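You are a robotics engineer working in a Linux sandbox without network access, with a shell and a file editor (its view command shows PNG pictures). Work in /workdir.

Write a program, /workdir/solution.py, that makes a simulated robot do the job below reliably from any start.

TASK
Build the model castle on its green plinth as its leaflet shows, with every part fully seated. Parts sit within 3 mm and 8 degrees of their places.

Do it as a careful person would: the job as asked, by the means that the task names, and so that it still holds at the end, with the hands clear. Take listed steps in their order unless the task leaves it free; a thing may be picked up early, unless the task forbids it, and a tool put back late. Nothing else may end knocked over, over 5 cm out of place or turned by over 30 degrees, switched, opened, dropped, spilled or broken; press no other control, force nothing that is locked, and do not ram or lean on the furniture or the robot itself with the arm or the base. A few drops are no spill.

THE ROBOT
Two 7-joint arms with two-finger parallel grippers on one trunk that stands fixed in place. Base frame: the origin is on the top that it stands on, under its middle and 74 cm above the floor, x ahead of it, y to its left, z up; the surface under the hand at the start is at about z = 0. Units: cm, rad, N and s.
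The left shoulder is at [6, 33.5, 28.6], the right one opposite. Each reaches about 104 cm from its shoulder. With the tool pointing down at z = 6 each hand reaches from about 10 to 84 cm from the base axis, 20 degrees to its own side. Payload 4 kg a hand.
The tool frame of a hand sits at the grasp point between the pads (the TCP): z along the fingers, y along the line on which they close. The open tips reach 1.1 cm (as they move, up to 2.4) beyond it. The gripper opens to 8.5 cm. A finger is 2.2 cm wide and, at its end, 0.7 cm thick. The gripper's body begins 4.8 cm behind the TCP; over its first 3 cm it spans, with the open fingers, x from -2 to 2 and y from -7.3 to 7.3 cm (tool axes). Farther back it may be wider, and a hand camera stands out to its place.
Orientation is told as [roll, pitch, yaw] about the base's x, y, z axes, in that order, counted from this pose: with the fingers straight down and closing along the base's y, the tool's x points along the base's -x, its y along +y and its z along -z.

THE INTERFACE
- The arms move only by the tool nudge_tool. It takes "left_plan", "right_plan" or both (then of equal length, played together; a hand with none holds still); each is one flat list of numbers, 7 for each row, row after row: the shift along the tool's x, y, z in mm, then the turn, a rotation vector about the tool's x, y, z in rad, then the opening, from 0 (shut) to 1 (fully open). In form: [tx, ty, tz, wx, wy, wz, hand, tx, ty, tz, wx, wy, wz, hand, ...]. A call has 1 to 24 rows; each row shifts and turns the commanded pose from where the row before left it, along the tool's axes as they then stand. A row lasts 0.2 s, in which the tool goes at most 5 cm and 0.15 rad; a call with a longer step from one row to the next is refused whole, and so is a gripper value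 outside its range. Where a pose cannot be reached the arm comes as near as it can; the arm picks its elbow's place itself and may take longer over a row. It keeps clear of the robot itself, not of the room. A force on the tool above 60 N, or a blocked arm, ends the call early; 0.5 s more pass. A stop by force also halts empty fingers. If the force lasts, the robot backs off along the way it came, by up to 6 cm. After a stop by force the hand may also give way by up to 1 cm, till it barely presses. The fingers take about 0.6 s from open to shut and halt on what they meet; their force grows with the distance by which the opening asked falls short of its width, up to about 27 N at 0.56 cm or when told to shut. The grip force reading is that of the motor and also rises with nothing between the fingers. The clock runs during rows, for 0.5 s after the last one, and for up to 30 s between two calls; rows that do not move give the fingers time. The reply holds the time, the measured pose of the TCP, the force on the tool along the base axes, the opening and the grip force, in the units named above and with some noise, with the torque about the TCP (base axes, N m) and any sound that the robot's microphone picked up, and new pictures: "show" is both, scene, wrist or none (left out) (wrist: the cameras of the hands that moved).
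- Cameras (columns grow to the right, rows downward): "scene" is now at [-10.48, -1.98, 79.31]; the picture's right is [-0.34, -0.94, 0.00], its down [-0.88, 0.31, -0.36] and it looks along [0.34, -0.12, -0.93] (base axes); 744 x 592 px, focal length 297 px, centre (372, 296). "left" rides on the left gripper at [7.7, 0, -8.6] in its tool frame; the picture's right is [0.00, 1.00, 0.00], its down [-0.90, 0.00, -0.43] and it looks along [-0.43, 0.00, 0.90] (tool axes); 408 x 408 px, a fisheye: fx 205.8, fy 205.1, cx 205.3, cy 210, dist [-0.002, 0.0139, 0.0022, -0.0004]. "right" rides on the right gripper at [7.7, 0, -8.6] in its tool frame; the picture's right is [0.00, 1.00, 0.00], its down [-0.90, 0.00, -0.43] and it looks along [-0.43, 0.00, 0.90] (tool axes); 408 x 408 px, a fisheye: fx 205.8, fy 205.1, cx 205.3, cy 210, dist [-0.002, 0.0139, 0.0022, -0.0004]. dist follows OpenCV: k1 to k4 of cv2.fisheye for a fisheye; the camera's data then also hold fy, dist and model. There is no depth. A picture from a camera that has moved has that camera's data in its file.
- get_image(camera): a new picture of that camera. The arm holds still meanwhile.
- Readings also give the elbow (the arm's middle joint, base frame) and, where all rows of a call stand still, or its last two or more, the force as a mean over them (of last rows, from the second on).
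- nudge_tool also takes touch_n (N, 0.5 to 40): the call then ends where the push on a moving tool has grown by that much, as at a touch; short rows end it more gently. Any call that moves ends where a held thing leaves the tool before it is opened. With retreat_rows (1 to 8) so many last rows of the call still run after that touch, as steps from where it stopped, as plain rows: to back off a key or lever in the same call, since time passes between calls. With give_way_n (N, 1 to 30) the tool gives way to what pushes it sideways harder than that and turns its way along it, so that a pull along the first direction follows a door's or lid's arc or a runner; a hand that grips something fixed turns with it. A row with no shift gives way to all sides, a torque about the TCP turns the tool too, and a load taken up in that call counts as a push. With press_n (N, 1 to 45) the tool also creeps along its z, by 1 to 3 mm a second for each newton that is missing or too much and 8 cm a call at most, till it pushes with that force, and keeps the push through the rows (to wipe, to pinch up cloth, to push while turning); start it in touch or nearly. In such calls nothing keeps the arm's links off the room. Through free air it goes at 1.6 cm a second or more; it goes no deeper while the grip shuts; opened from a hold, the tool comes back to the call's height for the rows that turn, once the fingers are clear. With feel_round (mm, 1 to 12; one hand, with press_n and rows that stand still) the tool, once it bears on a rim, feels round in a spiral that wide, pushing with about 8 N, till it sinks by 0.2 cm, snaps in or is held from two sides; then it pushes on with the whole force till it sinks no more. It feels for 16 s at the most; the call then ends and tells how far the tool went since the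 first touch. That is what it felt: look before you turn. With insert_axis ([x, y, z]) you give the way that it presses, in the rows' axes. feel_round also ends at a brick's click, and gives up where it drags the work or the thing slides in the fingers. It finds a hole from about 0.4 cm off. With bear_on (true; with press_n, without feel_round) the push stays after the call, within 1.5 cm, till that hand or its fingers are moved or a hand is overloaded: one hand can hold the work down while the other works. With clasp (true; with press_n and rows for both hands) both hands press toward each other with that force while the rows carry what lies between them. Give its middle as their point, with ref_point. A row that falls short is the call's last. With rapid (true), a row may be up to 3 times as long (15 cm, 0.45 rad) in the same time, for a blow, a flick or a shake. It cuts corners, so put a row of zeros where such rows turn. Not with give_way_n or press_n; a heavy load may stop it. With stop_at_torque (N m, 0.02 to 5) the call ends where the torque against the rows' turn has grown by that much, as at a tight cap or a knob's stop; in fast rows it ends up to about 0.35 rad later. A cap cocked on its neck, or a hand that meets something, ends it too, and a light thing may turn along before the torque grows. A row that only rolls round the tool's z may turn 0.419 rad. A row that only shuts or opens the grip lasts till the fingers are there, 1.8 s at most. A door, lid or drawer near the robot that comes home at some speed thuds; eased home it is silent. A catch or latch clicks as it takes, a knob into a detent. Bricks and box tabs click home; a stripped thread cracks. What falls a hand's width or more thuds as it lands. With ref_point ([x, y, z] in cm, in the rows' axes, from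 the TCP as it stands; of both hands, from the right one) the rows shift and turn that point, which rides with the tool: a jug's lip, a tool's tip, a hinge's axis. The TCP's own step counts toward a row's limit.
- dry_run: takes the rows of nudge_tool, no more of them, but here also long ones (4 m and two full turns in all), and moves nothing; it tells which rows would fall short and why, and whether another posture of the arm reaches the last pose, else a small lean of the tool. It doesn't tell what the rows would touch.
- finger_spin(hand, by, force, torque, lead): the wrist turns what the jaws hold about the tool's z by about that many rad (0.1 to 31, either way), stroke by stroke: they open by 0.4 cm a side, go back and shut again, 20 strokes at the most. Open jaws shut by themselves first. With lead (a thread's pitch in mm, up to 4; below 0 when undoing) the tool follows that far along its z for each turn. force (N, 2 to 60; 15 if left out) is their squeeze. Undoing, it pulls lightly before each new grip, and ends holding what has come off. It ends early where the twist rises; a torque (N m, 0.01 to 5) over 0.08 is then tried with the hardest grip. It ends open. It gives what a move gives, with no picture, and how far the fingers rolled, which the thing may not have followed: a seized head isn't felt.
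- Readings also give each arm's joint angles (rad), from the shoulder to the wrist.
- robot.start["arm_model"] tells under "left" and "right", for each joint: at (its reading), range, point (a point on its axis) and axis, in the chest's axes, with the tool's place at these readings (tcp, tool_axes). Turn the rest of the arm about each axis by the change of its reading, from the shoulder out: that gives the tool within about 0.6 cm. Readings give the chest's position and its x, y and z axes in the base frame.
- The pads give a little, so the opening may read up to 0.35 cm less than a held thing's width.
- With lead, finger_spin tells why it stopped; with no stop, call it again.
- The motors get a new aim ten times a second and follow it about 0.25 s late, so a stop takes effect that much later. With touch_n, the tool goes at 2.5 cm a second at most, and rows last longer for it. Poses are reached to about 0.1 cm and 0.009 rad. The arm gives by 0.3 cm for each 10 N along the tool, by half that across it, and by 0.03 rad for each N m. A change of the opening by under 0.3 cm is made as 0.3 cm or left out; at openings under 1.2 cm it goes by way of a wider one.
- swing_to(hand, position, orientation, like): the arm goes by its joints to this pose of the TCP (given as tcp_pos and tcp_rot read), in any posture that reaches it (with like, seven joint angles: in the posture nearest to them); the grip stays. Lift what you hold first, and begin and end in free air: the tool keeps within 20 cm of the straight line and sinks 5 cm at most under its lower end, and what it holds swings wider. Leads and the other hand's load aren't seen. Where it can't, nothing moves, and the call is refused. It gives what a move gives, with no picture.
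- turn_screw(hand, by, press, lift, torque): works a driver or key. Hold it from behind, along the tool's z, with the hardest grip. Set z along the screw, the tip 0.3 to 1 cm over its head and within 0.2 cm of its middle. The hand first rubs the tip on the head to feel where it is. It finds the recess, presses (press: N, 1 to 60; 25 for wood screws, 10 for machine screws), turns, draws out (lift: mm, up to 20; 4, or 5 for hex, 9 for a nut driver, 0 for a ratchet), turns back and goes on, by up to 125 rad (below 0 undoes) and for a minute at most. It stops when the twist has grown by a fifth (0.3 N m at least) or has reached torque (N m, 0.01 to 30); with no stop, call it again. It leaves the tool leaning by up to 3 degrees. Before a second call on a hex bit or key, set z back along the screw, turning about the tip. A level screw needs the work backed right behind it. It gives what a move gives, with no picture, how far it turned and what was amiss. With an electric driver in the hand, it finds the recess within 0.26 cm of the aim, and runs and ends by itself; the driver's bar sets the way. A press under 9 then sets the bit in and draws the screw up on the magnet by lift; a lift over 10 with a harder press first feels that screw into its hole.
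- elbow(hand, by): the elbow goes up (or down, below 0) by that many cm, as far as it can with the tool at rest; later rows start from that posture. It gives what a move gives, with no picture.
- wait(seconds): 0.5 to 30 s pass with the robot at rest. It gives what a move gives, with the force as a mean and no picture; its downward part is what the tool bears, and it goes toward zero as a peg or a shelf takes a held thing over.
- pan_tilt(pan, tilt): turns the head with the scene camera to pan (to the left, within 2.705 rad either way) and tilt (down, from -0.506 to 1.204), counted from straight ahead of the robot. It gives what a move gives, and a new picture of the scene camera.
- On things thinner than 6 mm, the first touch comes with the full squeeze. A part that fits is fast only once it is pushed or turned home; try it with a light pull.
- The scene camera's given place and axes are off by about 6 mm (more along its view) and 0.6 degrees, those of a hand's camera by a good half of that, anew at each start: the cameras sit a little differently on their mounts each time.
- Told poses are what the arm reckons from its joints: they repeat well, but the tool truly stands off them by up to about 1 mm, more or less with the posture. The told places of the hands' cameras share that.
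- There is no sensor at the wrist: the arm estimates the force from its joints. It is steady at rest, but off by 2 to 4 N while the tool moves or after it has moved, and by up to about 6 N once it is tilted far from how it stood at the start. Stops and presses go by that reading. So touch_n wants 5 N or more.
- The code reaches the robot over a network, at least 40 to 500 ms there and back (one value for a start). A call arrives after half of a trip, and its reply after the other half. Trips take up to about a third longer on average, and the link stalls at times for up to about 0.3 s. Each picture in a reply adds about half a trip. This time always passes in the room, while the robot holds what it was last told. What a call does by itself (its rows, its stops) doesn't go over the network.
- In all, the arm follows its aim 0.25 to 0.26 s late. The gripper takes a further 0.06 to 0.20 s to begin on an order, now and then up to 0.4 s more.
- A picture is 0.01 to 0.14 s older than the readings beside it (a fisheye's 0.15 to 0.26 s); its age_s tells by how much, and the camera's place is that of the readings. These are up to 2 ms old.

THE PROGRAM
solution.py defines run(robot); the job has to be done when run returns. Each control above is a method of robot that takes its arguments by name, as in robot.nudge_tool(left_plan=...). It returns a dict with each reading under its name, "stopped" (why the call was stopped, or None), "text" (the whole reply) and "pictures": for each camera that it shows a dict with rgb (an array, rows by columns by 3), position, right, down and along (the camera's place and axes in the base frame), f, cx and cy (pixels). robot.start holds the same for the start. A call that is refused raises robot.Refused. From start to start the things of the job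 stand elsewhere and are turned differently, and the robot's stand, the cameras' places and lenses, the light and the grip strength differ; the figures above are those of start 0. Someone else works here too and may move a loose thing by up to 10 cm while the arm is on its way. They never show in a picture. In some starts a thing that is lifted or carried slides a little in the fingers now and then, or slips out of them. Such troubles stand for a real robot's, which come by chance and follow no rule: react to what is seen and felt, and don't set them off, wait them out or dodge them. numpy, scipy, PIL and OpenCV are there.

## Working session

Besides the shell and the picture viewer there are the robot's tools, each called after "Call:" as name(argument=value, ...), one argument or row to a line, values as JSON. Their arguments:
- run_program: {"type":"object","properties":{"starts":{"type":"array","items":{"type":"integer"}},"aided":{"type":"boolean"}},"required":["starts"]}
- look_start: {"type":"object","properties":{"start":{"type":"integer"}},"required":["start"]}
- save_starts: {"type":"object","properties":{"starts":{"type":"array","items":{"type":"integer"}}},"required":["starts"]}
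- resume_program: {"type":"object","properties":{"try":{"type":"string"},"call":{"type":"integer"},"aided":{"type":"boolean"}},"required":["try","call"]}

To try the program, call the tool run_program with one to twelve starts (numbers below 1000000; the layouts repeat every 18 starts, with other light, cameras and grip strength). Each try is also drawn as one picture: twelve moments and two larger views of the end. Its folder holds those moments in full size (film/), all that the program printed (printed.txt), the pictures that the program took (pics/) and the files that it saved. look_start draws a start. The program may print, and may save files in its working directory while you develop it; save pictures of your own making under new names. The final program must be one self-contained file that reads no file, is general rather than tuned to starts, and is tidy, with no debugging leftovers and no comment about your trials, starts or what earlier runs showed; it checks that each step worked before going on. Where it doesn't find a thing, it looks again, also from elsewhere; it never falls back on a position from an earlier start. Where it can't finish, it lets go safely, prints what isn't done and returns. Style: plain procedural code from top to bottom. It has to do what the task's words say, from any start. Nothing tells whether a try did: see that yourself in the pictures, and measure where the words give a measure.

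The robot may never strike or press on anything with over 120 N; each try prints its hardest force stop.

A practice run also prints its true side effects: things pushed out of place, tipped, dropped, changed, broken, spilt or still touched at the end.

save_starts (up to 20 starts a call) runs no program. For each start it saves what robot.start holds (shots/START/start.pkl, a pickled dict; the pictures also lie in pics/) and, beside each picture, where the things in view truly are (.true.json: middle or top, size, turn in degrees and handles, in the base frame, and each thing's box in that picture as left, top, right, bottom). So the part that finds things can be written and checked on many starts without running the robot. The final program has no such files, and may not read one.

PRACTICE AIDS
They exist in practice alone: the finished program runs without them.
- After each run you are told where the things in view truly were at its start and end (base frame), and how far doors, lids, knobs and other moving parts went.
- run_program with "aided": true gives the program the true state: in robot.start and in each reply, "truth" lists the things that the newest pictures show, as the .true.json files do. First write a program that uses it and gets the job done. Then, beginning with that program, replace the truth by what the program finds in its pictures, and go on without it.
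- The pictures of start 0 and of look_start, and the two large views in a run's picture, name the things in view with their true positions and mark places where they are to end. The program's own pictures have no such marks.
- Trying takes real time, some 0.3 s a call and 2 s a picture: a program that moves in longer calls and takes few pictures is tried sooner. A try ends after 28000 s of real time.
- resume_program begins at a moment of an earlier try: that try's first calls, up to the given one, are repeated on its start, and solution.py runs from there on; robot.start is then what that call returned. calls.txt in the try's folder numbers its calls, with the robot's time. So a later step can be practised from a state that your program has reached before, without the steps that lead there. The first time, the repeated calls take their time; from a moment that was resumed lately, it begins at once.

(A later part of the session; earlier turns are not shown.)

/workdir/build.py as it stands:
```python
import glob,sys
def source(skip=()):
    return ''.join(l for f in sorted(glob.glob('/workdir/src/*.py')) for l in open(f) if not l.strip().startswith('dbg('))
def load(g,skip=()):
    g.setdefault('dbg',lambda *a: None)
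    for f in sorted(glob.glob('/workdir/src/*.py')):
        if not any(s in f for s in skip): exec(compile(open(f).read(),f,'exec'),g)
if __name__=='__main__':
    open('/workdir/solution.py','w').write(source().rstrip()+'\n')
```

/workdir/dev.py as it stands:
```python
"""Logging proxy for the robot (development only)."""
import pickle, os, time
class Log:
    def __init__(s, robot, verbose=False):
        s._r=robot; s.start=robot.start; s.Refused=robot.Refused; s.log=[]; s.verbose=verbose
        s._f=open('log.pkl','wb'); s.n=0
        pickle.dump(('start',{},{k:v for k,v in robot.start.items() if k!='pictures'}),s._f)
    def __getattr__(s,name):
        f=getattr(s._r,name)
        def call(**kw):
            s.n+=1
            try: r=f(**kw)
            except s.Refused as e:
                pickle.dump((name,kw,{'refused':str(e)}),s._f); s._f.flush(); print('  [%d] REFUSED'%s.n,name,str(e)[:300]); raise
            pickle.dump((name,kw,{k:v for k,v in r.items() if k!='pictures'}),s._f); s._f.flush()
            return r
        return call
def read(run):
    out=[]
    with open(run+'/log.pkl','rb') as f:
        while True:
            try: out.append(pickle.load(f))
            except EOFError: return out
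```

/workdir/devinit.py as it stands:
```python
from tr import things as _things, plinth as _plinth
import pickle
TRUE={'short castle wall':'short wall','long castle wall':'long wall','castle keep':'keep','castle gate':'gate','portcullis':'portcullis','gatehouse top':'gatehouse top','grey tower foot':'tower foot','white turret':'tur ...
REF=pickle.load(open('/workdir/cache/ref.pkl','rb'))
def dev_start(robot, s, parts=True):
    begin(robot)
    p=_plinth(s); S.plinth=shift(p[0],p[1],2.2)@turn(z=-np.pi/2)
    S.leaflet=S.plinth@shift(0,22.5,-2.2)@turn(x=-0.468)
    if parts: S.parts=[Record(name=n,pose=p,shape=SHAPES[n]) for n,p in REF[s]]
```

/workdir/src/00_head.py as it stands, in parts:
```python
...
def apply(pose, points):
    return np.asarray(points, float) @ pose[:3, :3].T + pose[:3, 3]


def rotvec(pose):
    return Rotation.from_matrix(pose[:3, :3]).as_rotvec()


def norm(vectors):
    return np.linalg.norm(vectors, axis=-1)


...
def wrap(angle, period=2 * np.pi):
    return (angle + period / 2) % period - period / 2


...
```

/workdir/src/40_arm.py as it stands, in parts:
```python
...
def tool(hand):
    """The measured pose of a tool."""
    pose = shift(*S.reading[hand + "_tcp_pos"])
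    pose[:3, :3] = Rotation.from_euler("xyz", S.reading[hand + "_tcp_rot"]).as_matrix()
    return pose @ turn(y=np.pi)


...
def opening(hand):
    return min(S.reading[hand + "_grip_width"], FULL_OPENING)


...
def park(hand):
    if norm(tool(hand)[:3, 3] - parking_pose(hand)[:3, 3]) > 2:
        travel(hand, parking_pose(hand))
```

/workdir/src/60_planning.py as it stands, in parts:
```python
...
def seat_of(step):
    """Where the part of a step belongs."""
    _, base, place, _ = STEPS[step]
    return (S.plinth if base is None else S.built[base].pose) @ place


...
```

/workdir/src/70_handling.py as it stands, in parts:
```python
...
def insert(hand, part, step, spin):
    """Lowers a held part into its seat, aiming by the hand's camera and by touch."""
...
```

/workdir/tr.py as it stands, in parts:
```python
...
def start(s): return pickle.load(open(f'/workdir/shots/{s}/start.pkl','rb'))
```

```bash
cd /workdir && cat src/70_handling.py src/90_main.py
```

```text
# ---------------------------------------------------------------- keeping track of the parts

def loose_parts():
    return [p for p in S.parts if not any(p is q for q in (*S.built.values(), *S.held.values()))]


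def things_near(point, without):
    """The shapes and poses of what may hide something at a point."""
    return [(p.shape, p.pose) for p in S.parts + S.holders
            if p is not without and p.pose is not None and norm(centre(p) - point) < 14]


def views_round(hand, point, count=3, turn_by=0.0):
    """Close views of a point from several sides, from above anything that may stand there."""
    views, toward = [], np.arctan2(*(tool(hand)[:2, 3] - point[:2])[::-1]) + turn_by
    for k in range(count):
        for aside, out in ((0, 11), (0.6, 11), (-0.6, 11), (0, 4)):
            angle = toward + 2 * np.pi * k / count + aside
            view = look_from(hand, np.r_[point[:2] + out * np.array([np.cos(angle), np.sin(angle)]), 23], point)
            if view:
                views.append(view)
                break
    return views


def recheck(views, point):
    """Fits the loose parts round a point anew; one that the views don't confirm counts as lost."""
    for part in loose_parts():
        if part.pose is not None and norm(centre(part) - point) < 15:
            seen, others = nearest_views(views, centre(part), 7), things_near(centre(part), part)
            if len(seen) >= 2:
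                again = Record(**vars(part))
                best_fit(again, [part.pose], seen, others)
                rate(again, seen, others)
                dbg('recheck', part.name, part.rating, again.rating, again.support, centre(again) - centre(part))
                if again.rating < 0.72 * min(part.rating, 0.7):
                    part.pose, part.last_seen = None, centre(part)
                elif norm(centre(again) - centre(part)) > 0.3:
                    part.pose, part.views = again.pose, []


def adopt(lost, found, views):
    """Gives lost parts the poses of those that were found."""
    for find in found:
        part = next(p for p in lost if p.pose is None and p.name == find.name)
        part.pose, part.rating, part.support = find.pose, find.rating, find.support
        part.views = nearest_views(views, centre(part), 4)


def find_lost(hand):
    """Looks for the parts whose place is unknown: where they were last seen, then all over the table."""
    for attempt in range(4):
        lost = [p for p in loose_parts() if p.pose is None]
        if not lost:
            return
        if attempt < 2 and lost[0].last_seen is not None:
            spot = lost[0].last_seen * (1, 1, 0)
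            park(OTHER[hand])
            views = views_round(hand, spot, 5, attempt)
            corner, size = spot[:2] - 20, (40, 40)
        else:
            views = view_table(offset=(7, -3)[attempt % 2])
            corner, size = S.plinth[:2, 3] - TABLE_SIZE[::-1] / 2, TABLE_SIZE[::-1]
        known = [p for p in S.parts if p.pose is not None]
        found = find_parts(Counter(p.name for p in lost), views, corner, size, known) if views else []
        dbg('search', attempt, [(f.name, f.rating, centre(f)) for f in found])
        adopt(lost, [f for f in found if f.rating > LEAST_RATING], views)


def inspect(hand, part):
    """Looks closely at a part and at what stands round it."""
    park(OTHER[hand])
    middle = centre(part)
    views = views_round(hand, middle)
    recheck(views, middle)
    if part.pose is not None:
        part.views = views + part.views[:4]
        polish(part, part.views, things_near(middle, part))
        dbg('inspected', part.name, len(views), part.rating, part.support, centre(part) - middle, truth_error(part))
    if any(p.pose is None for p in loose_parts()):
        find_lost(hand)


# ---------------------------------------------------------------- taking and leaving

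def holder_of(part):
    return next((hand for hand in HANDS if S.held[hand] is part), None)


def grip_of(part):
    return Record(pose=inv(part.in_hand), width=part.width)


def check_grip(hand):
    """Makes sure that a hand still holds its part."""
    part = S.held[hand]
    if abs(opening(hand) - part.width + 0.05) > min(0.4, part.width * 0.6):
        S.held[hand] = None
        if not holder_of(part):
            part.pose, part.last_seen = None, tool(hand)[:3, 3]
        raise Trouble(f"the {part.name} is not in the {hand} hand")


def measure_hold(hand, view, trust=1.0):
    """Finds how a part sits between the pads, which leave it free to slide and to turn about their axis."""
    check_grip(hand)
    part, at = S.held[hand], tool(hand)
    spread = np.array([0.2, 0.04, 0.12, 0.006, 0.04, 0.008]) / trust
    fit = fit_pose(part.shape, at @ part.in_hand, [view], spread, (6, 5, 3, 2, 2) if trust < 2 else (3, 2, 2), axes=at[:3, :3])
    dbg('hold', part.name, fit.support, apply(inv(at), apply(fit.pose, part.shape.middle)) - apply(part.in_hand, part.shape.middle), rotvec(inv(at) @ fit.pose @ inv(part.in_hand)), truth_error(part, fit.pose))
    part.in_hand, part.pose = inv(at) @ fit.pose, fit.pose


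def feel_toward(hand, goal, step=0.2, width=None):
    """Moves slowly till the tool meets something; tells how far it stayed short of the goal."""
    play(hand, line(S.command[hand], goal, step=step), width, touch_n=6)
    return norm(tool(hand)[:3, 3] - goal[:3, 3])


def close_on(hand, part, hold, width):
    """Goes from the stand-off to a hold on a part and shuts the fingers."""
    start, goal = S.command[hand], part.pose @ hold
    move(hand, goal @ shift(z=-STAND_OFF * 0.8))
    short = feel_toward(hand, goal, step=0.45)
    dbg('close', part.name, short, S.reading['stopped'])
    if short > 0.35:
        move(hand, start)
        raise Trouble(f"the {hand} hand met something on its way to the {part.name}")
    set_fingers(hand, 0)
    dbg('closed', opening(hand), width, S.reading[hand + '_force'])
    if abs(opening(hand) - width + 0.05) > min(0.4, width * 0.6):
        set_fingers(hand, max(width, opening(hand)) + LET_GO)
        move(hand, start)
        raise Trouble(f"the {hand} hand did not get the {part.name}")


def take(part, pick):
    """Picks a part up."""
    hand, goal = pick.hand, part.pose @ pick.pose
    park(OTHER[hand])
    travel(hand, goal @ shift(z=-STAND_OFF), [goal, shift(z=STAND_OFF) @ goal], pick.width + pick.play, margin=1.0)
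    view, others = photograph(hand), things_near(centre(part), part)
    now = fit_pose(part.shape, part.pose, [view], (0.15, 0.15, 0.03, 0.01, 0.01, 0.03), (6, 4, 3, 2), others)
    colour = coloured(part.shape, now.pose, [view], others)
    dbg('before grip', now.support, colour, apply(now.pose, part.shape.middle) - centre(part), truth_error(part, now.pose))
    if now.support + 0.3 * colour < 0.6 * min(part.rating, 0.7):
        part.views = []
        raise Trouble(f"the {part.name} is not where it was seen")
    part.pose = now.pose
    close_on(hand, part, pick.pose, pick.width)
    S.held[hand], part.in_hand, part.width, part.views = part, inv(pick.pose), pick.width, []
    move(hand, shift(z=STAND_OFF) @ S.command[hand], step=1.0)
    measure_hold(hand, photograph(hand))


def let_go(hand, wider):
    """Opens the fingers and draws them back."""
    part = S.held[hand]
    set_fingers(hand, part.width + wider)
    S.held[hand] = None
    move(hand, S.command[hand] @ shift(z=-STAND_OFF), step=1.5)


def carry_over(hand, part, pose, height):
    """Brings a held part to some height over a pose."""
    park(OTHER[hand])
    goal = pose @ inv(part.in_hand)
    travel(hand, shift(z=height) @ goal, [goal, goal @ shift(z=-STAND_OFF)], margin=1.0)


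def set_down(hand, part, pose):
    """Stands a held part on the table."""
    carry_over(hand, part, pose, STAND_OFF)
    measure_hold(hand, photograph(hand))
    move(hand, shift(z=1) @ pose @ inv(part.in_hand), step=2)
    feel_toward(hand, shift(z=-0.3) @ pose @ inv(part.in_hand))
    check_grip(hand)
    part.pose = settled(part.shape, tool(hand) @ part.in_hand)
    let_go(hand, PLAY)


def hand_over(giver, part, grip, pose):
    """Passes a held part to the other hand."""
    taker = OTHER[giver]
    park(taker)
    goal = pose @ inv(part.in_hand)
    travel(giver, goal, [goal @ shift(z=-STAND_OFF)])
    measure_hold(giver, photograph(giver))
    goal = part.pose @ grip.pose
    travel(taker, goal @ shift(z=-STAND_OFF), [goal], grip.width + PLAY, margin=0.5)
    check_grip(giver)
    now = fit_pose(part.shape, part.pose, [photograph(taker)], (0.12, 0.12, 0.12, 0.02, 0.02, 0.02), (6, 4, 3, 2))
    dbg('offered', now.support, apply(now.pose, part.shape.middle) - centre(part), truth_error(part, now.pose))
    part.pose = now.pose
    close_on(taker, part, grip.pose, grip.width)
    set_fingers(giver, part.width + LET_GO)
    S.held[giver], S.held[taker], part.in_hand, part.width = None, part, inv(grip.pose), grip.width
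    move(giver, S.command[giver] @ shift(z=-STAND_OFF), step=1.5)
    park(giver)
    measure_hold(taker, photograph(taker))


# ---------------------------------------------------------------- seating a part

def sight_castle(view, step, trust=1.0):
    """Finds the plinth, and the part that a step goes on, in the view that also shows the held part."""
    others = things_near(S.plinth[:3, 3], None)
    fit = fit_pose(PLINTH, S.plinth, [view], np.array([0.3, 0.3, 0.03, 0.001, 0.001, 0.01]) / trust,
                   (8, 6, 4, 2, 2) if trust < 2 else (4, 3, 2), others)
    drift = fit.pose @ inv(S.plinth)
    dbg('plinth', fit.support, fit.pose[:3, 3] - S.plinth[:3, 3], rotvec(drift)[2])
    S.plinth = fit.pose
    for part in S.built.values():
        part.pose = drift @ part.pose
    if STEPS[step][1] is not None:
        base = S.built[STEPS[step][1]]
        fit = fit_pose(base.shape, base.pose, [view], (0.05, 0.05, 0.02, 0.002, 0.002, 0.004), (3, 2, 2),
                       things_near(centre(base), base), prior=seat_of(STEPS[step][1]))
        dbg('base', fit.support, apply(fit.pose, base.shape.middle) - apply(seat_of(STEPS[step][1]), base.shape.middle))
        base.pose = fit.pose


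def insert(hand, part, step, spin):
    """Lowers a held part into its seat, aiming by the hand's camera and by touch."""
    depth = STEPS[step][3]

    def aim(height):
        return shift(z=height) @ seat_of(step) @ spin @ inv(part.in_hand)

    def sight(trust):
        view = photograph(hand)
        measure_hold(hand, view, trust)
        sight_castle(view, step, trust)

    def off_seat():
        return apply(inv(seat_of(step)), (tool(hand) @ part.in_hand)[:3, 3])

    skyline = max(apply(p.pose, p.shape.skin)[:, 2].max() for p in (*S.built.values(), Record(pose=S.plinth, shape=PLINTH)))
    carry_over(hand, part, seat_of(step) @ spin, skyline + 2.5 - seat_of(step)[2, 3])
    sight(1)
    move(hand, aim(depth + 0.6), step=1.5)
    for attempt in range(8):
        sight(3)
        move(hand, aim(depth + 0.3))
        dbg('aimed', off_seat(), rotvec(inv(seat_of(step) @ spin) @ tool(hand) @ part.in_hand))
        feel_toward(hand, aim(-0.3), step=0.15)
        check_grip(hand)
        dbg('touch', attempt, off_seat(), S.reading[hand + '_force'], S.reading['stopped'], truth_error(part, None, step))
        if 0.2 < off_seat()[2] and attempt % 2:
            play(hand, [S.command[hand]], press_n=10, feel_round=2)
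            dbg('felt', off_seat(), S.reading['stopped'], truth_error(part, None, step))
        if off_seat()[2] < 0.2:
            break
        move(hand, shift(z=depth + 0.5 - off_seat()[2]) @ S.command[hand], step=0.5)
    else:
        raise Trouble(f"the {part.name} does not go in")
    part.pose = seat_of(step) @ spin
    S.built[step] = part
    let_go(hand, LET_GO)
    view = photograph(hand)
    fit = fit_pose(part.shape, part.pose, [view], (0.1, 0.1, 0.3, 0.03, 0.03, 0.03), (6, 4, 3, 2), things_near(centre(part), part))
    dbg('left', fit.support, apply(inv(part.pose), apply(fit.pose, part.shape.middle)) - part.shape.middle, truth_error(part, None, step))


# ---------------------------------------------------------------- the job

def begin(robot):
    """Takes over the robot and what it tells of itself."""
    S.robot, S.reading = robot, robot.start
    S.arm_model = {hand: {key: np.array(value) for key, value in robot.start["arm_model"][hand].items()}
                   for hand in HANDS}
    S.chest, S.robot_points = np.array(robot.start["chest position"]), robot_points()
    S.command = {hand: tool(hand) for hand in HANDS}
    S.camera_place = {hand: apply(inv(tool(hand)), robot.start["pictures"][hand]["position"]) for hand in HANDS}
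    S.grip, S.held = dict.fromkeys(HANDS, 1.0), dict.fromkeys(HANDS)
    S.mount = {camera: np.eye(4) for camera in (*HANDS, "scene")}
    S.wood, S.parts, S.holders, S.built = {}, [], [], {}


def survey():
    """Finds the plinth and the leaflet, calibrates the cameras and gives views of the whole table."""
    for pans in ((0.3, -0.3), (0.0, 0.7, -0.7), (0.15, -0.15)):
        views = overview(pans)
        S.plinth = find_plinth(views)
        if S.plinth is not None:
            break
        for hand in HANDS:
            move(hand, shift(0, SIDE[hand] * 4, 4) @ S.command[hand])
    else:
        raise Trouble("the plinth was not found")
    S.leaflet = find_leaflet(views)
    close = []
    for hand in HANDS:
        park(OTHER[hand])
        close += view_plinth(hand)
    views = view_table()
    park("left")
    views += overview((0.3, -0.3))
    S.plinth = find_plinth(close)
    calibrate(close + views)
    measure_wood(close + views)
    S.leaflet = find_leaflet(views)
    return close + views


def take_stock(views):
    """Finds all the parts of the kit."""
    S.parts = [Record(name=name, shape=SHAPES[name], pose=None, last_seen=None) for name, *_ in STEPS]
    found = find_parts(Counter(p.name for p in S.parts), views, S.plinth[:2, 3] - (32, 56), (66, 112))
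    dbg('stock', [(f.name, round(f.rating, 2)) for f in found])
    adopt(S.parts, [f for f in found if f.rating > LEAST_RATING], views)
    find_lost("left")
    S.holders = [Record(shape=HOLDERS[p.name], pose=p.pose) for p in S.parts if p.name in HOLDERS and p.pose is not None]


def fetch(step):
    """Takes up a part for a step."""
    choices = [p for p in loose_parts() if p.name == STEPS[step][0] and p.pose is not None]
    plans = [(part, plan_pick(part, step)) for part in choices]
    plans = [(part, pick) for part, pick in plans if pick]
    if not plans:
        find_lost("left")
        raise Trouble(f"no {STEPS[step][0]} can be reached")
    part, pick = min(plans, key=lambda plan: plan[1].cost)
    inspect(pick.hand, part)
    pick = plan_pick(part, step, pick.hand) if part.pose is not None else None
    if pick is None:
        raise Trouble(f"the {part.name} can't be taken")
    dbg('pick', pick.hand, pick.action, pick.width, slant(pick.pose), slant(part.pose @ pick.pose))
    take(part, pick)


def bring_on(hand, step):
    """Does the best thing that can be done with the part in a hand."""
    part = S.held[hand]
    for action, test in ways_on(part, step)[1]:
        how = test(hand, grip_of(part))
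        if how is not None:
            dbg('action', action)
            if action == "place":
                return insert(hand, part, step, how)
            return set_down(hand, part, how) if action == "set down" else hand_over(hand, part, *how)
    raise Trouble(f"the {part.name} can't be brought on")


def build(step):
    """Carries out one step of the leaflet, trying again where something goes wrong."""
    troubles = 0
    while step not in S.built:
        try:
            hand = next((hand for hand in HANDS if S.held[hand]), None)
            if hand:
                bring_on(hand, step)
            else:
                fetch(step)
        except Trouble as trouble:
            print(f"{STEPS[step][0]}: {trouble}")
            troubles += 1
            if troubles == 3:
                raise


def run(robot):
    for shape in SHAPES.values():
        shape.templates, shape.grips = list(templates(shape)), grips(shape)
    begin(robot)
    take_stock(survey())
    for step in range(len(STEPS)):
        dbg('STEP', step, STEPS[step][0])
        build(step)
```

```bash
cd /workdir && cat tr.py sv.py findtest.py mont.py; ls cache runs; python3 - <<'E'
import dev
L=dev.read('runs/010_start4')
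for n,k,r in L:
    if 'truth' in r and r['truth']:
        for t in r['truth']: print({a:b for a,b in t.items() if a not in('box',)})
        break
E
```

```text
import json, pickle, numpy as np
def things(s):
    out=[];seen=set()
    for c in ['scene','left','right']:
        for t in json.load(open(f'/workdir/shots/{s}/pics/000_{c}.true.json'))['things']:
            k=(t['name'],tuple(t['centre']))
            if k not in seen: seen.add(k); out.append(t)
    return out
def plinth(s):
    g=[t for t in things(s) if t['name']=='castle gate'][0]['centre']
    return np.array([g[0]-10.5,g[1]-21.5])
def start(s): return pickle.load(open(f'/workdir/shots/{s}/start.pkl','rb'))
"""exec after build.load: loads survey data"""
from cam import load as _load
import glob, dev, pickle, os
exec(open('/workdir/devinit.py').read())
np.set_printoptions(precision=2,suppress=True,linewidth=200)
CAMT=frame([0,1,0],[-.9024,0,-.431],[-.431,0,.9024],[7.7,0,-8.6])
def load_view(f,width=8.5):
    cam=f.split('_')[-1][:-4]; v=make_view(_load(f),cam); v.file=f
    if cam!='scene': v.tool=v.told@inv(CAMT); v.blockers=[(hand_boxes(width)[:-2],v.tool)]
    return v
def load_survey(s,cal=True):
    d=glob.glob('/workdir/runs/01[12]_start%d'%(s%18+18))[0]
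    L=dev.read(d); dev_start(Record(start=L[0][2]),s%18)
    views=[load_view(f) for f in sorted(glob.glob(d+'/pics/*.png')) if '/000_' not in f]
    c='/workdir/cache/cal%d.pkl'%s
    if cal and os.path.exists(c): S.plinth,S.mount=pickle.load(open(c,'rb'))
    return views
def draw(v,things,z=2,col=(0,0,255)):
    im=cv2.resize(v.rgb[:,:,::-1],None,fx=z,fy=z,interpolation=cv2.INTER_CUBIC)
    for sh,p in things:
        e=seen_edges(v,sh,p)
        if len(e[0]):
          for u in project(v,apply(p,e[0])): cv2.circle(im,tuple(((u+.5)*z-.5).round().astype(int)),1 if z>3 else 0,col,-1)
    return im
def crop(v,im,c,r,z):
    u=((project(v,c)+.5)*z).astype(int); p=cv2.copyMakeBorder(im,600,600,600,600,0); u=np.clip(u+600,r,np.array(p.shape[1::-1])-r); return p[u[1]-r:u[1]+r,u[0]-r:u[0]+r]
def load_saved(s):
    V,st=pickle.load(open('/workdir/cache/survey%d.pkl'%s,'rb')); vars(S).update(st)
    for v in V: v.smooth=cv2.GaussianBlur(np.float32(v.rgb),(0,0),.6)
    return V
import build,time,sys; build.load(globals()); exec(open('sv.py').read())
from collections import Counter
for sh in SHAPES.values(): sh.templates=list(templates(sh))
def dist(sh,p,q):
    N=sh.turns*(5 if sh.turns>4 else 1); k=np.arange(N)*2*np.pi/N; C=sh.bounds[[0,1,2],CORNERS]
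    return min(norm(apply(p@turn(z=a),C)-apply(q,C)).mean() for a in k)
for s in map(int,sys.argv[1:]):
    V=load_saved(s); t=time.time()
    C=find_parts(Counter(n for n,p in REF[s]),V,S.plinth[:2,3]-(32,56),(66,112)); out=[]
    for c in C:
        d=min(dist(c.shape,c.pose,p) for n,p in REF[s] if n==c.name)
        if d>.35 or c.rating<.52: out.append('%s d%.1f r%.2f s%.2f'%(c.name,d,c.rating,c.support))
    pickle.dump([(c.name,c.pose) for c in C],open('cache/found%d.pkl'%s,'wb'))
    print(s,round(time.time()-t),len(C),'; '.join(out),flush=True)
import sys, cv2, numpy as np
def mont(files, cols, scale, out, crop=None):
    ims=[]
    for f in files:
        im=cv2.imread(f) if isinstance(f,str) else f
        if crop: im=im[crop[1]:crop[3],crop[0]:crop[2]]
        im=cv2.resize(im,None,fx=scale,fy=scale,interpolation=cv2.INTER_CUBIC if scale>1 else cv2.INTER_AREA)
        if isinstance(f,str): cv2.putText(im,f.split('/')[-1][:-4],(4,14),0,0.45,(0,255,255),1)
        ims.append(im)
    h=max(i.shape[0] for i in ims); w=max(i.shape[1] for i in ims)
    rows=(len(ims)+cols-1)//cols
    M=np.zeros((rows*h,cols*w,3),np.uint8)
    for k,i in enumerate(ims):
        M[k//cols*h:k//cols*h+i.shape[0],k%cols*w:k%cols*w+i.shape[1]]=i
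    cv2.imwrite(out,M)
if __name__=='__main__':
    mont(sys.argv[4:],int(sys.argv[1]),float(sys.argv[2]),sys.argv[3])
cache:
cal0.pkl
cal1.pkl
cal10.pkl
cal11.pkl
cal12.pkl
cal13.pkl
cal14.pkl
cal15.pkl
cal16.pkl
cal17.pkl
cal2.pkl
cal3.pkl
cal4.pkl
cal5.pkl
cal6.pkl
cal7.pkl
cal8.pkl
cal9.pkl
cand0.pkl
cand1.pkl
cand2.pkl
cand3.pkl
cand4.pkl
cand5.pkl
cand6.pkl
cand7.pkl
cand8.pkl
found0.pkl
found1.pkl
found2.pkl
found3.pkl
found4.pkl
found5.pkl
found6.pkl
found7.pkl
found8.pkl
ref.pkl
survey0.pkl
survey1.pkl
survey2.pkl
survey3.pkl
survey4.pkl
survey5.pkl
survey6.pkl
survey7.pkl
survey8.pkl

runs:
002_start0
003_start0
004_start4
006_start10
007_start10
008_start10
009_start10
010_start4
011_start18
011_start19
011_start20
011_start21
011_start22
011_start23
011_start24
011_start25
011_start26
012_start27
012_start28
012_start29
012_start30
012_start31
012_start32
012_start33
012_start34
012_start35
013_start36
013_start37
013_start38
013_start39
013_start40
013_start41
013_start42
013_start43
013_start44
{'name': 'long castle wall', 'centre': [42.3, -8.3, 3.2], 'size': [17.1, 1.2, 4.6], 'yaw': -153.0, 'tilt': 0, 'foot_top_z': [0.9, 5.5]}
{'name': 'short castle wall', 'centre': [15.9, 11.8, 2.8], 'size': [5.1, 1.2, 4.6], 'yaw': 3.0, 'tilt': 13, 'foot_top_z': [-0.1, 5.6]}
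{'name': 'short castle wall', 'centre': [38.4, -18.0, 3.2], 'size': [5.1, 1.2, 4.6], 'yaw': -149.0, 'tilt': 0, 'foot_top_z': [0.9, 5.5]}
{'name': 'castle gate', 'centre': [41.0, 33.0, 4.2], 'size': [11.0, 1.6, 6.6], 'yaw': -90.0, 'tilt': 0, 'foot_top_z': [0.9, 7.5]}
{'name': 'portcullis', 'centre': [32.5, -8.5, 4.6], 'size': [4.2, 0.4, 7.3], 'yaw': -90.0, 'tilt': 0, 'foot_top_z': [0.9, 8.2]}
{'name': 'gatehouse top', 'centre': [32.2, 37.0, 2.5], 'size': [6.2, 2.6, 3.1], 'yaw': -42.0, 'tilt': 0, 'foot_top_z': [0.9, 4.0]}
{'name': 'grey tower foot', 'centre': [18.7, 27.3, 3.1], 'size': [4.4, 4.4, 4.4], 'yaw': -51.0, 'tilt': 0, 'foot_top_z': [0.9, 5.3]}
{'name': 'white turret', 'centre': [21.3, 37.5, 3.1], 'size': [5.0, 5.0, 4.4], 'yaw': -144.0, 'tilt': 0, 'foot_top_z': [0.9, 5.3]}
{'name': 'blue turret roof', 'centre': [24.4, 49.4, 3.0], 'size': [4.8, 4.8, 4.2], 'yaw': 82.0, 'tilt': 0, 'foot_top_z': [0.9, 5.1]}
{'name': 'grey tower foot', 'centre': [43.2, 17.8, 3.1], 'size': [4.4, 4.4, 4.4], 'yaw': 129.0, 'tilt': 0, 'foot_top_z': [0.9, 5.3]}
{'name': 'white turret', 'centre': [48.5, 40.7, 3.1], 'size': [5.0, 5.0, 4.4], 'yaw': -55.0, 'tilt': 0, 'foot_top_z': [0.9, 5.3]}
{'name': 'blue turret roof', 'centre': [33.0, 49.3, 3.0], 'size': [4.8, 4.8, 4.2], 'yaw': 67.0, 'tilt': 0, 'foot_top_z': [0.9, 5.1]}
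{'name': 'castle keep', 'centre': [24.2, -25.5, 5.0], 'size': [4.0, 4.0, 8.2], 'yaw': 165.0, 'tilt': 0, 'foot_top_z': [0.9, 9.1]}
{'name': 'keep battlement', 'centre': [47.6, -20.2, 2.3], 'size': [4.6, 4.6, 2.7], 'yaw': -21.0, 'tilt': 0, 'foot_top_z': [0.9, 3.6]}
{'name': 'red flag', 'centre': [41.5, -23.5, 3.5], 'size': [2.4, 0.5, 5.3], 'yaw': -90.0, 'tilt': 2, 'foot_top_z': [0.8, 6.2]}
{'name': 'castle plinth', 'centre': [30.5, 11.5, 2.0], 'size': [23.0, 15.0, 2.1], 'yaw': -90.0, 'tilt': 0, 'foot_top_z': [0.9, 3.0]}
```

```bash
cd /workdir && cat > dev.py <<'E'
"""Logging proxy for the robot (development only)."""
import pickle, os, time
class Log:
    def __init__(s, robot, verbose=False):
        s._r=robot; s.start=robot.start; s.Refused=robot.Refused; s.log=[]; s.verbose=verbose
        s._f=open('log.pkl','wb'); s.n=0; s.truth=robot.start.get('truth',[]); s.time=0
        pickle.dump(('start',{},{k:v for k,v in robot.start.items() if k!='pictures'}),s._f)
    def __getattr__(s,name):
        f=getattr(s._r,name)
        def call(**kw):
            s.n+=1
            try: r=f(**kw)
            except s.Refused as e:
                pickle.dump((name,kw,{'refused':str(e)}),s._f); s._f.flush(); print('  [%d] REFUSED'%s.n,name,str(e)[:300]); raise
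            pickle.dump((name,kw,{k:v for k,v in r.items() if k!='pictures'}),s._f); s._f.flush()
            if r.get('truth'): s.truth=r['truth']
            s.time=r.get('time',s.time)
            return r
        return call
def read(run):
    out=[]
    with open(run+'/log.pkl','rb') as f:
        while True:
            try: out.append(pickle.load(f))
            except EOFError: return out
E
cat > devrun.py <<'E'
"""dev harness: from devrun import run"""
import sys,os,time,pickle,traceback; sys.path.insert(0,'/workdir')
os.environ.setdefault('OMP_NUM_THREADS','1'); os.environ.setdefault('OPENBLAS_NUM_THREADS','1')
import build as _build, dev
import numpy as np
OPT=dict(cached=True,steps=None,overlay=True)
_f=None; _t0=time.time(); _n=[0]
def _fmt(a):
    if isinstance(a,(float,np.floating)): return '%.2f'%a
    if isinstance(a,np.ndarray) and a.ndim==1: return '['+' '.join(('%.2f' if abs(a).max()>0.06 else '%.3f')%x for x in a)+']'
    if isinstance(a,(list,tuple)): return '('+' '.join(_fmt(x) for x in a)+')'
    return str(a)
def dbg(*a,show=None):
    global _f
    if _f is None: _f=open('dbg.txt','w')
    tag=''
    if show is not None and OPT['overlay']:
        os.makedirs('ov',exist_ok=True); _n[0]+=1; v,things=show; tag=' <ov%d>'%_n[0]
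        pickle.dump(({k:x for k,x in vars(v).items() if k!='smooth'},[(next((n for n,q in SHAPES.items() if q is sh),'plinth'),p) for sh,p in things],dict(S.mount),S.plinth,dict(S.wood),
            [(p.name,p.pose) for p in S.parts],S.robot.truth,{h:(tool(h),opening(h)) for h in HANDS}),open('ov/%d.pkl'%_n[0],'wb'))
    _f.write('%4d %4.0f | '%(S.robot.n,time.time()-_t0)+' '.join(_fmt(x) for x in a)[:400]+tag+'\n'); _f.flush()
_build.load(globals())
exec(open('/workdir/devinit.py').read())
def truth_of(part,pose):
    c=apply(pose,part.shape.middle)
    T=[t for t in S.robot.truth if TRUE.get(t['name'])==part.name]
    return min(T,key=lambda t:norm(t['centre']-c)) if T else None
def truth_error(part,pose=None,step=None):
    pose=seat_of(step) if step is not None else part.pose if pose is None else pose
    t=truth_of(part,pose)
    if t is None: return 'T?'
    e=apply(pose,part.shape.middle)-t['centre']
    yaw=np.degrees(np.arctan2(pose[1,0],pose[0,0])); tilt=np.degrees(np.arccos(np.clip(pose[2,2],-1,1)))
    return 'T%s yaw%+.0f tilt %.0f/%s'%('['+' '.join('%.2f'%x for x in e)+']',wrap(yaw-t['yaw'],360/min(part.shape.turns,4)) if part.shape.turns<5 else 0,tilt,t['tilt'])
_real_run,_survey,_find_parts=run,survey,find_parts
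def _load(s):
    V,st=pickle.load(open('/workdir/cache/survey%d.pkl'%(s%18),'rb'))
    for k in ('plinth','mount','wood','leaflet'): setattr(S,k,st[k])
    for v in V: v.smooth=cv2.GaussianBlur(np.float32(v.rgb),(0,0),.6)
    return V
def survey():
    s=START
    if OPT['cached'] and 36<=s<54 and os.path.exists('/workdir/cache/survey%d.pkl'%(s%18)):
        V=_load(s); park('left'); park('right'); return V
    V=_survey()
    if 36<=s<54:
        W=[Record(**{k:x for k,x in vars(v).items() if k!='smooth'}) for v in V]
        pickle.dump((W,{k:getattr(S,k) for k in ('plinth','mount','wood','leaflet')}),open('/workdir/cache/survey%d.pkl'%(s%18),'wb'))
    return V
def run(robot):
    global START
    START=int(os.getcwd().split('start')[-1])
    try: _real_run(dev.Log(robot))
    except Exception:
        dbg('CRASH',traceback.format_exc()[-380:]); print(traceback.format_exc()[-700:])
    print('built',len(S.built),'calls',S.robot.n,'real',round(time.time()-_t0))
E
cat > solution.py <<'E'
import sys; sys.path.insert(0,'/workdir')
from devrun import run
E
python3 - <<'E'
import re
p='src/70_handling.py'; s=open(p).read()
s=s.replace("truth_error(part, fit.pose))\n    part.in_hand, part.pose","truth_error(part, fit.pose), show=(view, [(part.shape, fit.pose)]))\n    part.in_hand, part.pose")
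s=s.replace("truth_error(part, now.pose))\n    if now.support","truth_error(part, now.pose), show=(view, [(part.shape, now.pose)]))\n    if now.support")
s=s.replace("rotvec(drift)[2])","rotvec(drift)[2], show=(view, [(PLINTH, fit.pose)]))")
s=s.replace("part.shape.middle, truth_error(part, None, step))","part.shape.middle, truth_error(part, None, step), show=(view, [(part.shape, fit.pose)]))")
open(p,'w').write(s)
E
grep -c show= src/70_handling.py
```

```text
4
```

Call:
run_program(
  starts=[40],
  aided=true,
)

```text
start 40: the program ran to its end; ended at 477 s after 207 calls; force stops 0; side effects: none; picture: runs/014_start40/film.png
truly, at the start (base frame, cm): long castle wall middle [42.3, -8.3, 3.2], turned -153.0 degrees; short castle wall middle [15.9, 11.8, 2.8], turned 3.0 degrees; short castle wall middle [38.4, -18.0, 3.2], turned -149.0 degrees; castle gate middle [41.0, 33.0, 4.2], turned -90.0 degrees; portcullis middle [32.5, -8.5, 4.6], turned -90.0 degrees; gatehouse top middle [32.2, 37.0, 2.5], turned -42.0 degrees; grey tower foot middle [18.7, 27.3, 3.1], turned -51.0 degrees; white turret middle [21.3, 37.5, 3.1], turned -144.0 degrees; blue turret roof middle [24.4, 49.4, 3.0], turned 82.0 degrees; grey tower foot middle [43.2, 17.8, 3.1], turned 129.0 degrees; white turret middle [48.5, 40.7, 3.1], turned -55.0 degrees; blue turret roof middle [33.0, 49.3, 3.0], turned 67.0 degrees; castle keep middle [24.2, -25.5, 5.0], turned 165.0 degrees; keep battlement middle [47.6, -20.2, 2.3], turned -21.0 degrees; red flag middle [41.5, -23.6, 3.5], turned -90.0 degrees; castle plinth middle [30.5, 11.5, 2.0], turned -90.0 degrees
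truly, at the end (base frame, cm): long castle wall middle [35.6, 11.5, 3.9], turned 90.0 degrees; short castle wall middle [32.0, 19.5, 3.9], turned 0.0 degrees; short castle wall middle [32.1, 3.4, 3.9], turned -180.0 degrees; castle gate middle [26.9, 11.4, 4.9], turned 90.0 degrees; portcullis middle [26.8, 11.4, 5.3], turned 90.0 degrees; gatehouse top middle [26.9, 11.5, 8.4], turned 90.0 degrees; grey tower foot middle [18.7, 27.3, 3.1], turned -51.0 degrees; white turret middle [21.3, 37.5, 3.1], turned -144.0 degrees; blue turret roof middle [24.4, 49.4, 3.0], turned 82.0 degrees; grey tower foot middle [43.2, 17.8, 3.1], turned 129.0 degrees; white turret middle [48.5, 40.7, 3.1], turned -55.0 degrees; blue turret roof middle [33.0, 49.3, 3.0], turned 67.0 degrees; castle keep middle [31.7, 11.4, 5.7], turned 90.0 degrees; keep battlement middle [47.6, -20.2, 2.3], turned -21.0 degrees; red flag middle [41.5, -23.6, 3.5], turned -90.0 degrees; castle plinth middle [30.5, 11.5, 2.0], turned -90.0 degrees
tower foot: no clear way for the right hand
tower foot: no clear way for the right hand
tower foot: no clear way for the right hand
e "/workdir/src/90_main.py", line 108, in run
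    build(step)
    ~~~~~^^^^^^
  File "/workdir/src/90_main.py", line 93, in build
    fetch(step)
    ~~~~~^^^^^^
  File "/workdir/src/90_main.py", line 68, in fetch
    take(part, pick)
    ~~~~^^^^^^^^^^^^
  File "/workdir/src/70_handling.py", line 143, in take
    travel(hand, goal @ shift(z=-STAND_OFF), [goal, shift(z=STAND_OFF) @ goal], pick.width + pick.play, margin=1.0)
    ~~~~~~^^^^^^^^^^^^^^^^^^^^^^^^^^^^^^^^^^^^^^^^^^^^^^^^^^^^^^^^^^^^^^^^^^^^^^^^^^^^^^^^^^^^^^^^^^^^^^^^^^^^^^^^^
  File "/workdir/src/40_arm.py", line 312, in travel
    raise Trouble(f"no clear way for the {hand} hand")
devrun.Trouble: no clear way for the right hand

built 7 calls 207 real 560
```

```bash
cd /workdir && cut -c1-170 runs/014_start40/dbg.txt | grep -v recheck | head -130
```

```text
   5   63 | stock ((short wall 0.66) (short wall 0.64) (long wall 0.77) (keep 0.73) (gate 0.76) (portcullis 0.63) (gatehouse top 0.67) (tower foot 0.77) (tower foot 0.75)
   5   63 | STEP 0 short wall
  11   92 | inspected short wall 3 0.64 0.47 [-0.030 0.002 -0.008] T[0.03 0.04 -0.03] yaw-0 tilt 13/13
  11   92 | pick right place 1.20 0.00 0.23
  13   94 | before grip 0.57 0.47 [-0.004 -0.015 0.010] T[0.03 0.02 -0.02] yaw+0 tilt 13/13 <ov1>
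  15   96 | close short wall 0.09 None
  16   98 | closed 1.21 1.20 (1.70 0.50 2.00)
  18  101 | hold short wall 0.62 [0.06 0.04 -0.08] [0.002 0.018 0.002] T[-0.08 0.10 0.07] yaw+0 tilt 12/13 <ov2>
  18  101 | action place
  20  105 | hold short wall 0.66 [-0.001 -0.033 -0.008] [-0.002 0.003 0.002] T[-0.01 0.04 0.06] yaw+0 tilt 1/1 <ov3>
  20  105 | plinth 0.68 [0.044 0.008 -0.003] 0.00 <ov4>
  22  107 | hold short wall 0.58 [0.013 0.020 0.002] [0.001 0.001 0.001] T[-0.07 0.04 0.13] yaw+0 tilt 0/1 <ov5>
  22  107 | plinth 0.72 [-0.006 0.016 0.002] 0.00 <ov6>
  23  108 | aimed [0.00 0.05 0.86] [0.002 -0.002 0.002]
  24  112 | touch 0 [0.06 0.07 0.64] (1.10 -1.30 2.60) stopped in row 6 (right hand): the force on the tool changed by as much as was asked; the commanded pose now lies o
  26  114 | hold short wall 0.64 [0.008 -0.009 -0.023] [-0.000 0.001 -0.000] T[-0.01 0.06 0.09] yaw+0 tilt 0/1 <ov7>
  26  114 | plinth 0.70 [0.003 -0.041 0.018] 0.00 <ov8>
  27  115 | aimed [0.03 0.06 0.89] [-0.003 -0.004 0.001]
  28  119 | touch 1 [0.04 0.02 0.65] (1.00 -0.80 2.10) stopped in row 5 (right hand): the force on the tool changed by as much as was asked; the commanded pose now lies o
  29  131 | felt [-0.19 0.04 0.08] stopped in row 1 (right hand): it sank and bears again, or is held from two sides; the commanded pose is now the measured one T[0.15 0.
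  32  134 | left 0.56 [-0.08 0.04 -0.08] T[0.15 0.02 0.01] yaw+0 tilt 0/0 <ov9>
  32  134 | STEP 1 short wall
  40  151 | inspected short wall 3 0.66 0.49 [0.008 -0.012 0.014] T[0.02 -0.01 0.00] yaw-0 tilt 0/0
  40  151 | pick right place 1.20 0.00 0.00
  42  154 | before grip 0.51 0.44 [-0.02 0.11 0.00] T[-0.00 0.09 0.01] yaw-0 tilt 0/0 <ov10>
  44  157 | close short wall 0.03 None
  45  159 | closed 1.21 1.20 (1.10 -0.40 1.70)
  47  162 | hold short wall 0.58 [-0.03 0.04 -0.09] [0.003 -0.001 0.000] T[0.05 0.02 0.10] yaw-0 tilt 0/0 <ov11>
  47  163 | action place
  50  180 | hold short wall 0.57 [0.036 -0.035 -0.052] [0.002 0.003 0.000] T[0.01 0.02 0.09] yaw+0 tilt 0/0 <ov12>
  50  180 | plinth 0.72 [-0.09 0.02 0.01] 0.00 <ov13>
  52  183 | hold short wall 0.60 [0.022 0.002 -0.005] [0.000 0.000 0.000] T[-0.04 0.06 0.05] yaw-1 tilt 0/1 <ov14>
  52  183 | plinth 0.69 [0.012 0.022 0.004] 0.00 <ov15>
  53  184 | aimed [-0.03 0.02 0.90] [0.001 -0.002 0.005]
  54  190 | touch 0 [-0.00 -0.04 0.09] (1.00 -0.10 1.80) stopped in row 9 (right hand): the force on the tool changed by as much as was asked; the commanded pose now lies
  57  194 | left 0.57 [0.032 -0.052 -0.006] T[0.02 0.06 0.02] yaw+0 tilt 0/0 <ov16>
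  57  194 | STEP 2 long wall
  65  213 | inspected long wall 3 0.79 0.59 [0.013 -0.016 0.006] T[0.04 -0.00 0.00] yaw+0 tilt 0/0
  65  213 | pick right place 1.20 0.00 0.00
  67  217 | before grip 0.66 0.73 [-0.002 -0.013 0.002] T[0.03 -0.02 0.00] yaw+1 tilt 0/0 <ov17>
  69  219 | close long wall 0.03 None
  70  221 | closed 1.21 1.20 (0.70 0.70 2.30)
  72  225 | hold long wall 0.66 [-0.043 0.030 0.007] [0.001 -0.001 0.005] T[0.07 0.07 0.01] yaw-0 tilt 0/0 <ov18>
  72  225 | action place
  74  233 | hold long wall 0.64 [-0.049 -0.058 0.033] [-0.003 -0.005 -0.007] T[-0.01 0.05 0.05] yaw+1 tilt 0/0 <ov19>
  74  233 | plinth 0.73 [-0.08 -0.10 0.01] 0.00 <ov20>
  76  235 | hold long wall 0.61 [0.044 0.014 -0.039] [0.001 0.003 0.001] T[0.05 -0.01 0.01] yaw-0 tilt 0/0 <ov21>
  76  236 | plinth 0.75 [0.051 0.055 -0.001] -0.00 <ov22>
  77  237 | aimed [0.03 0.12 0.89] [0.005 -0.000 -0.005]
  78  241 | touch 0 [-0.05 0.06 0.02] (1.00 -1.60 5.40) None T[-0.04 -0.07 0.03] yaw+0 tilt 0/0
  81  246 | left 0.67 [-0.08 0.09 0.04] T[-0.04 -0.07 0.03] yaw+0 tilt 0/0 <ov23>
  81  246 | STEP 3 keep
  88  259 | inspected keep 3 0.75 0.54 [-0.021 -0.011 0.037] T[0.03 -0.02 0.08] yaw-0 tilt 0/0
  88  259 | pick left place 4.00 0.00 0.01
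  91  265 | before grip 0.56 0.62 [0.08 0.04 0.01] T[0.10 0.02 0.10] yaw+0 tilt 0/0 <ov24>
  93  267 | close keep 0.08 None
  94  270 | closed 4.02 4.00 (0.90 1.40 2.90)
  96  273 | hold keep 0.69 [-0.07 0.06 0.08] [-0.001 0.005 0.001] T[0.10 0.00 0.08] yaw+0 tilt 0/0 <ov25>
  96  273 | action place
  98  277 | hold keep 0.71 [0.08 -0.01 -0.03] [0.000 -0.001 -0.001] T[0.04 0.00 0.16] yaw-0 tilt 0/0 <ov26>
  98  277 | plinth 0.60 [0.050 0.009 -0.009] 0.00 <ov27>
 100  279 | hold keep 0.62 [-0.012 -0.030 -0.014] [-0.001 0.003 -0.001] T[0.04 -0.03 0.05] yaw+0 tilt 0/0 <ov28>
 100  279 | plinth 0.66 [-0.020 -0.016 0.003] 0.00 <ov29>
 101  280 | aimed [0.04 0.12 0.89] [0.002 -0.002 -0.001]
 102  284 | touch 0 [0.02 0.04 0.08] (1.20 0.20 0.40) stopped in row 8 (left hand): the force on the tool changed by as much as was asked; the commanded pose now lies on 
 105  287 | left 0.64 [0.04 0.02 0.07] T[-0.01 0.01 0.03] yaw+0 tilt 0/0 <ov30>
 105  287 | STEP 4 gate
 111  297 | inspected gate 3 0.72 0.52 [-0.02 -0.03 -0.07] T[0.00 0.01 -0.05] yaw+0 tilt 0/0
 111  298 | pick left place 1.60 0.00 0.01
 114  304 | before grip 0.59 0.69 [0.02 0.10 0.03] T[0.02 0.11 -0.02] yaw-0 tilt 0/0 <ov31>
 116  306 | close gate 0.13 None
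 117  308 | closed 1.60 1.60 (-0.30 -0.60 0.20)
 119  311 | hold gate 0.67 [0.01 0.01 -0.07] [0.003 -0.011 0.004] T[-0.01 0.10 0.04] yaw-0 tilt 1/0 <ov32>
 119  312 | action place
 121  320 | hold gate 0.68 [0.053 0.048 -0.047] [0.004 0.007 -0.002] T[0.03 -0.02 0.15] yaw+0 tilt 0/1 <ov33>
 121  320 | plinth 0.67 [-0.00 -0.07 -0.01] -0.00 <ov34>
 123  324 | hold gate 0.65 [-0.017 -0.028 -0.006] [-0.001 0.001 -0.001] T[0.06 -0.07 0.07] yaw+0 tilt 0/1 <ov35>
 123  324 | plinth 0.67 [-0.028 0.054 0.003] 0.00 <ov36>
 124  325 | aimed [-0.04 -0.04 0.97] [0.004 0.001 0.003]
 125  329 | touch 0 [0.06 0.08 0.10] (0.70 0.00 0.80) stopped in row 9 (left hand): the force on the tool changed by as much as was asked; the commanded pose now lies on 
 128  333 | left 0.67 [-0.01 0.09 -0.00] T[-0.04 -0.02 0.02] yaw+0 tilt 0/0 <ov37>
 128  333 | STEP 5 portcullis
 138  357 | inspected portcullis 3 0.69 0.44 [0.002 0.011 0.026] T[0.06 0.02 -0.11] yaw+0 tilt 0/0
 138  358 | pick right place 0.40 0.00 0.00
 141  365 | before grip 0.45 0.66 [0.001 0.021 0.000] T[0.06 0.04 -0.11] yaw-1 tilt 0/0 <ov38>
 143  367 | close portcullis 0.05 None
 144  368 | closed 0.39 0.40 (0.20 -0.90 1.50)
 146  371 | hold portcullis 0.51 [-0.11 -0.02 -0.02] [0.002 0.017 0.005] T[0.02 0.07 -0.13] yaw-0 tilt 1/0 <ov39>
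 146  371 | action place
 148  380 | hold portcullis 0.30 [-0.017 0.009 0.008] [0.001 0.004 0.002] T[-0.03 0.03 -0.12] yaw-1 tilt 1/1 <ov40>
 148  380 | plinth 0.57 [0.02 0.12 0.01] -0.00 <ov41>
 148  380 | base 0.51 [0.041 -0.034 0.003]
 150  382 | hold portcullis 0.32 [0.008 -0.013 -0.003] [-0.000 0.003 -0.001] T[0.07 0.02 -0.06] yaw-1 tilt 0/1 <ov42>
 150  382 | plinth 0.63 [-0.06 -0.09 -0.00] 0.00 <ov43>
 150  382 | base 0.48 [0.054 -0.021 0.002]
 151  383 | aimed [0.13 -0.06 6.26] [0.001 -0.004 -0.001]
 153  409 | touch 0 [0.09 -0.01 -0.07] (0.20 1.20 2.50) stopped in row 20 (right hand): the force on the tool changed by as much as was asked; the commanded pose now lies
 156  413 | left 0.39 [-0.002 -0.037 0.024] T[0.07 0.10 -0.02] yaw+0 tilt 0/0 <ov44>
 156  413 | STEP 6 gatehouse top
 166  438 | inspected gatehouse top 3 0.67 0.44 [-0.003 -0.027 -0.017] T[-0.02 -0.01 -0.05] yaw+1 tilt 1/0
 166  439 | pick left place 6.20 0.00 0.02
 168  442 | before grip 0.51 0.56 [0.08 0.06 -0.00] T[0.06 0.06 -0.05] yaw+1 tilt 1/0 <ov45>
 170  444 | close gatehouse top 0.09 None
 171  447 | closed 6.20 6.20 (0.40 -0.60 0.40)
 173  450 | hold gatehouse top 0.63 [0.06 0.00 -0.07] [-0.002 -0.019 0.002] T[0.07 0.04 0.06] yaw+0 tilt 1/0 <ov46>
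 173  450 | action place
 175  458 | hold gatehouse top 0.57 [0.07 0.02 -0.02] [-0.000 0.013 -0.003] T[0.03 0.04 0.08] yaw+0 tilt 1/0 <ov47>
 175  458 | plinth 0.63 [0.030 -0.033 0.008] 0.00 <ov48>
 175  458 | base 0.49 [-0.013 -0.028 0.007]
 177  460 | hold gatehouse top 0.61 [-0.014 0.010 -0.009] [0.000 -0.003 -0.000] T[0.04 0.01 0.04] yaw-0 tilt 0/1 <ov49>
 177  460 | plinth 0.67 [0.057 0.012 0.003] 0.00 <ov50>
 177  460 | base 0.52 [-0.020 -0.026 0.011]
 178  462 | aimed [-0.00 -0.04 2.40] [-0.005 -0.000 0.003]
 179  469 | touch 0 [-0.042 -0.005 0.008] (0.70 -0.20 -0.60) stopped in row 18 (left hand): the force on the tool changed by as much as was asked; the commanded pose now 
 182  472 | left 0.59 [-0.018 0.030 0.027] T[-0.01 -0.04 0.00] yaw+0 tilt 0/0 <ov51>
 182  472 | STEP 7 tower foot
 190  499 | inspected tower foot 3 0.76 0.54 [-0.036 0.012 0.036] T[-0.01 0.06 0.09] yaw+0 tilt 1/0
 190  502 | pick right place 4.40 0.00 0.01
 198  526 | inspected tower foot 3 0.73 0.52 [-0.01 0.02 -0.07] T[-0.03 0.09 0.02] yaw+0 tilt 1/0
 198  529 | pick right place 4.40 0.00 0.01
 205  552 | inspected tower foot 3 0.74 0.53 [0.00 0.00 -0.06] T[-0.03 0.09 -0.04] yaw+0 tilt 0/0
 205  554 | pick right place 4.40 0.00 0.00
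 207  560 | CRASH el(hand, goal @ shift(z=-STAND_OFF), [goal, shift(z=STAND_OFF) @ goal], pick.width + pick.play, margin=1.0)
    ~~~~~~^^^^^^^^^^^^^^^^^^^^^^^^^^^^^^^^^^^^^^^^^^^^^^^^^^^^^^^^^^^^^^^^^^^^^^^^^^^^^^^^^^^^^^^^^^^^^^^^^^^^^^^^^
  File "/workdir/src/40_arm.py", line 312, in travel
    raise Trouble(f"no clear way for the {hand} hand")
devrun.Trouble: no clear way for the right hand
```

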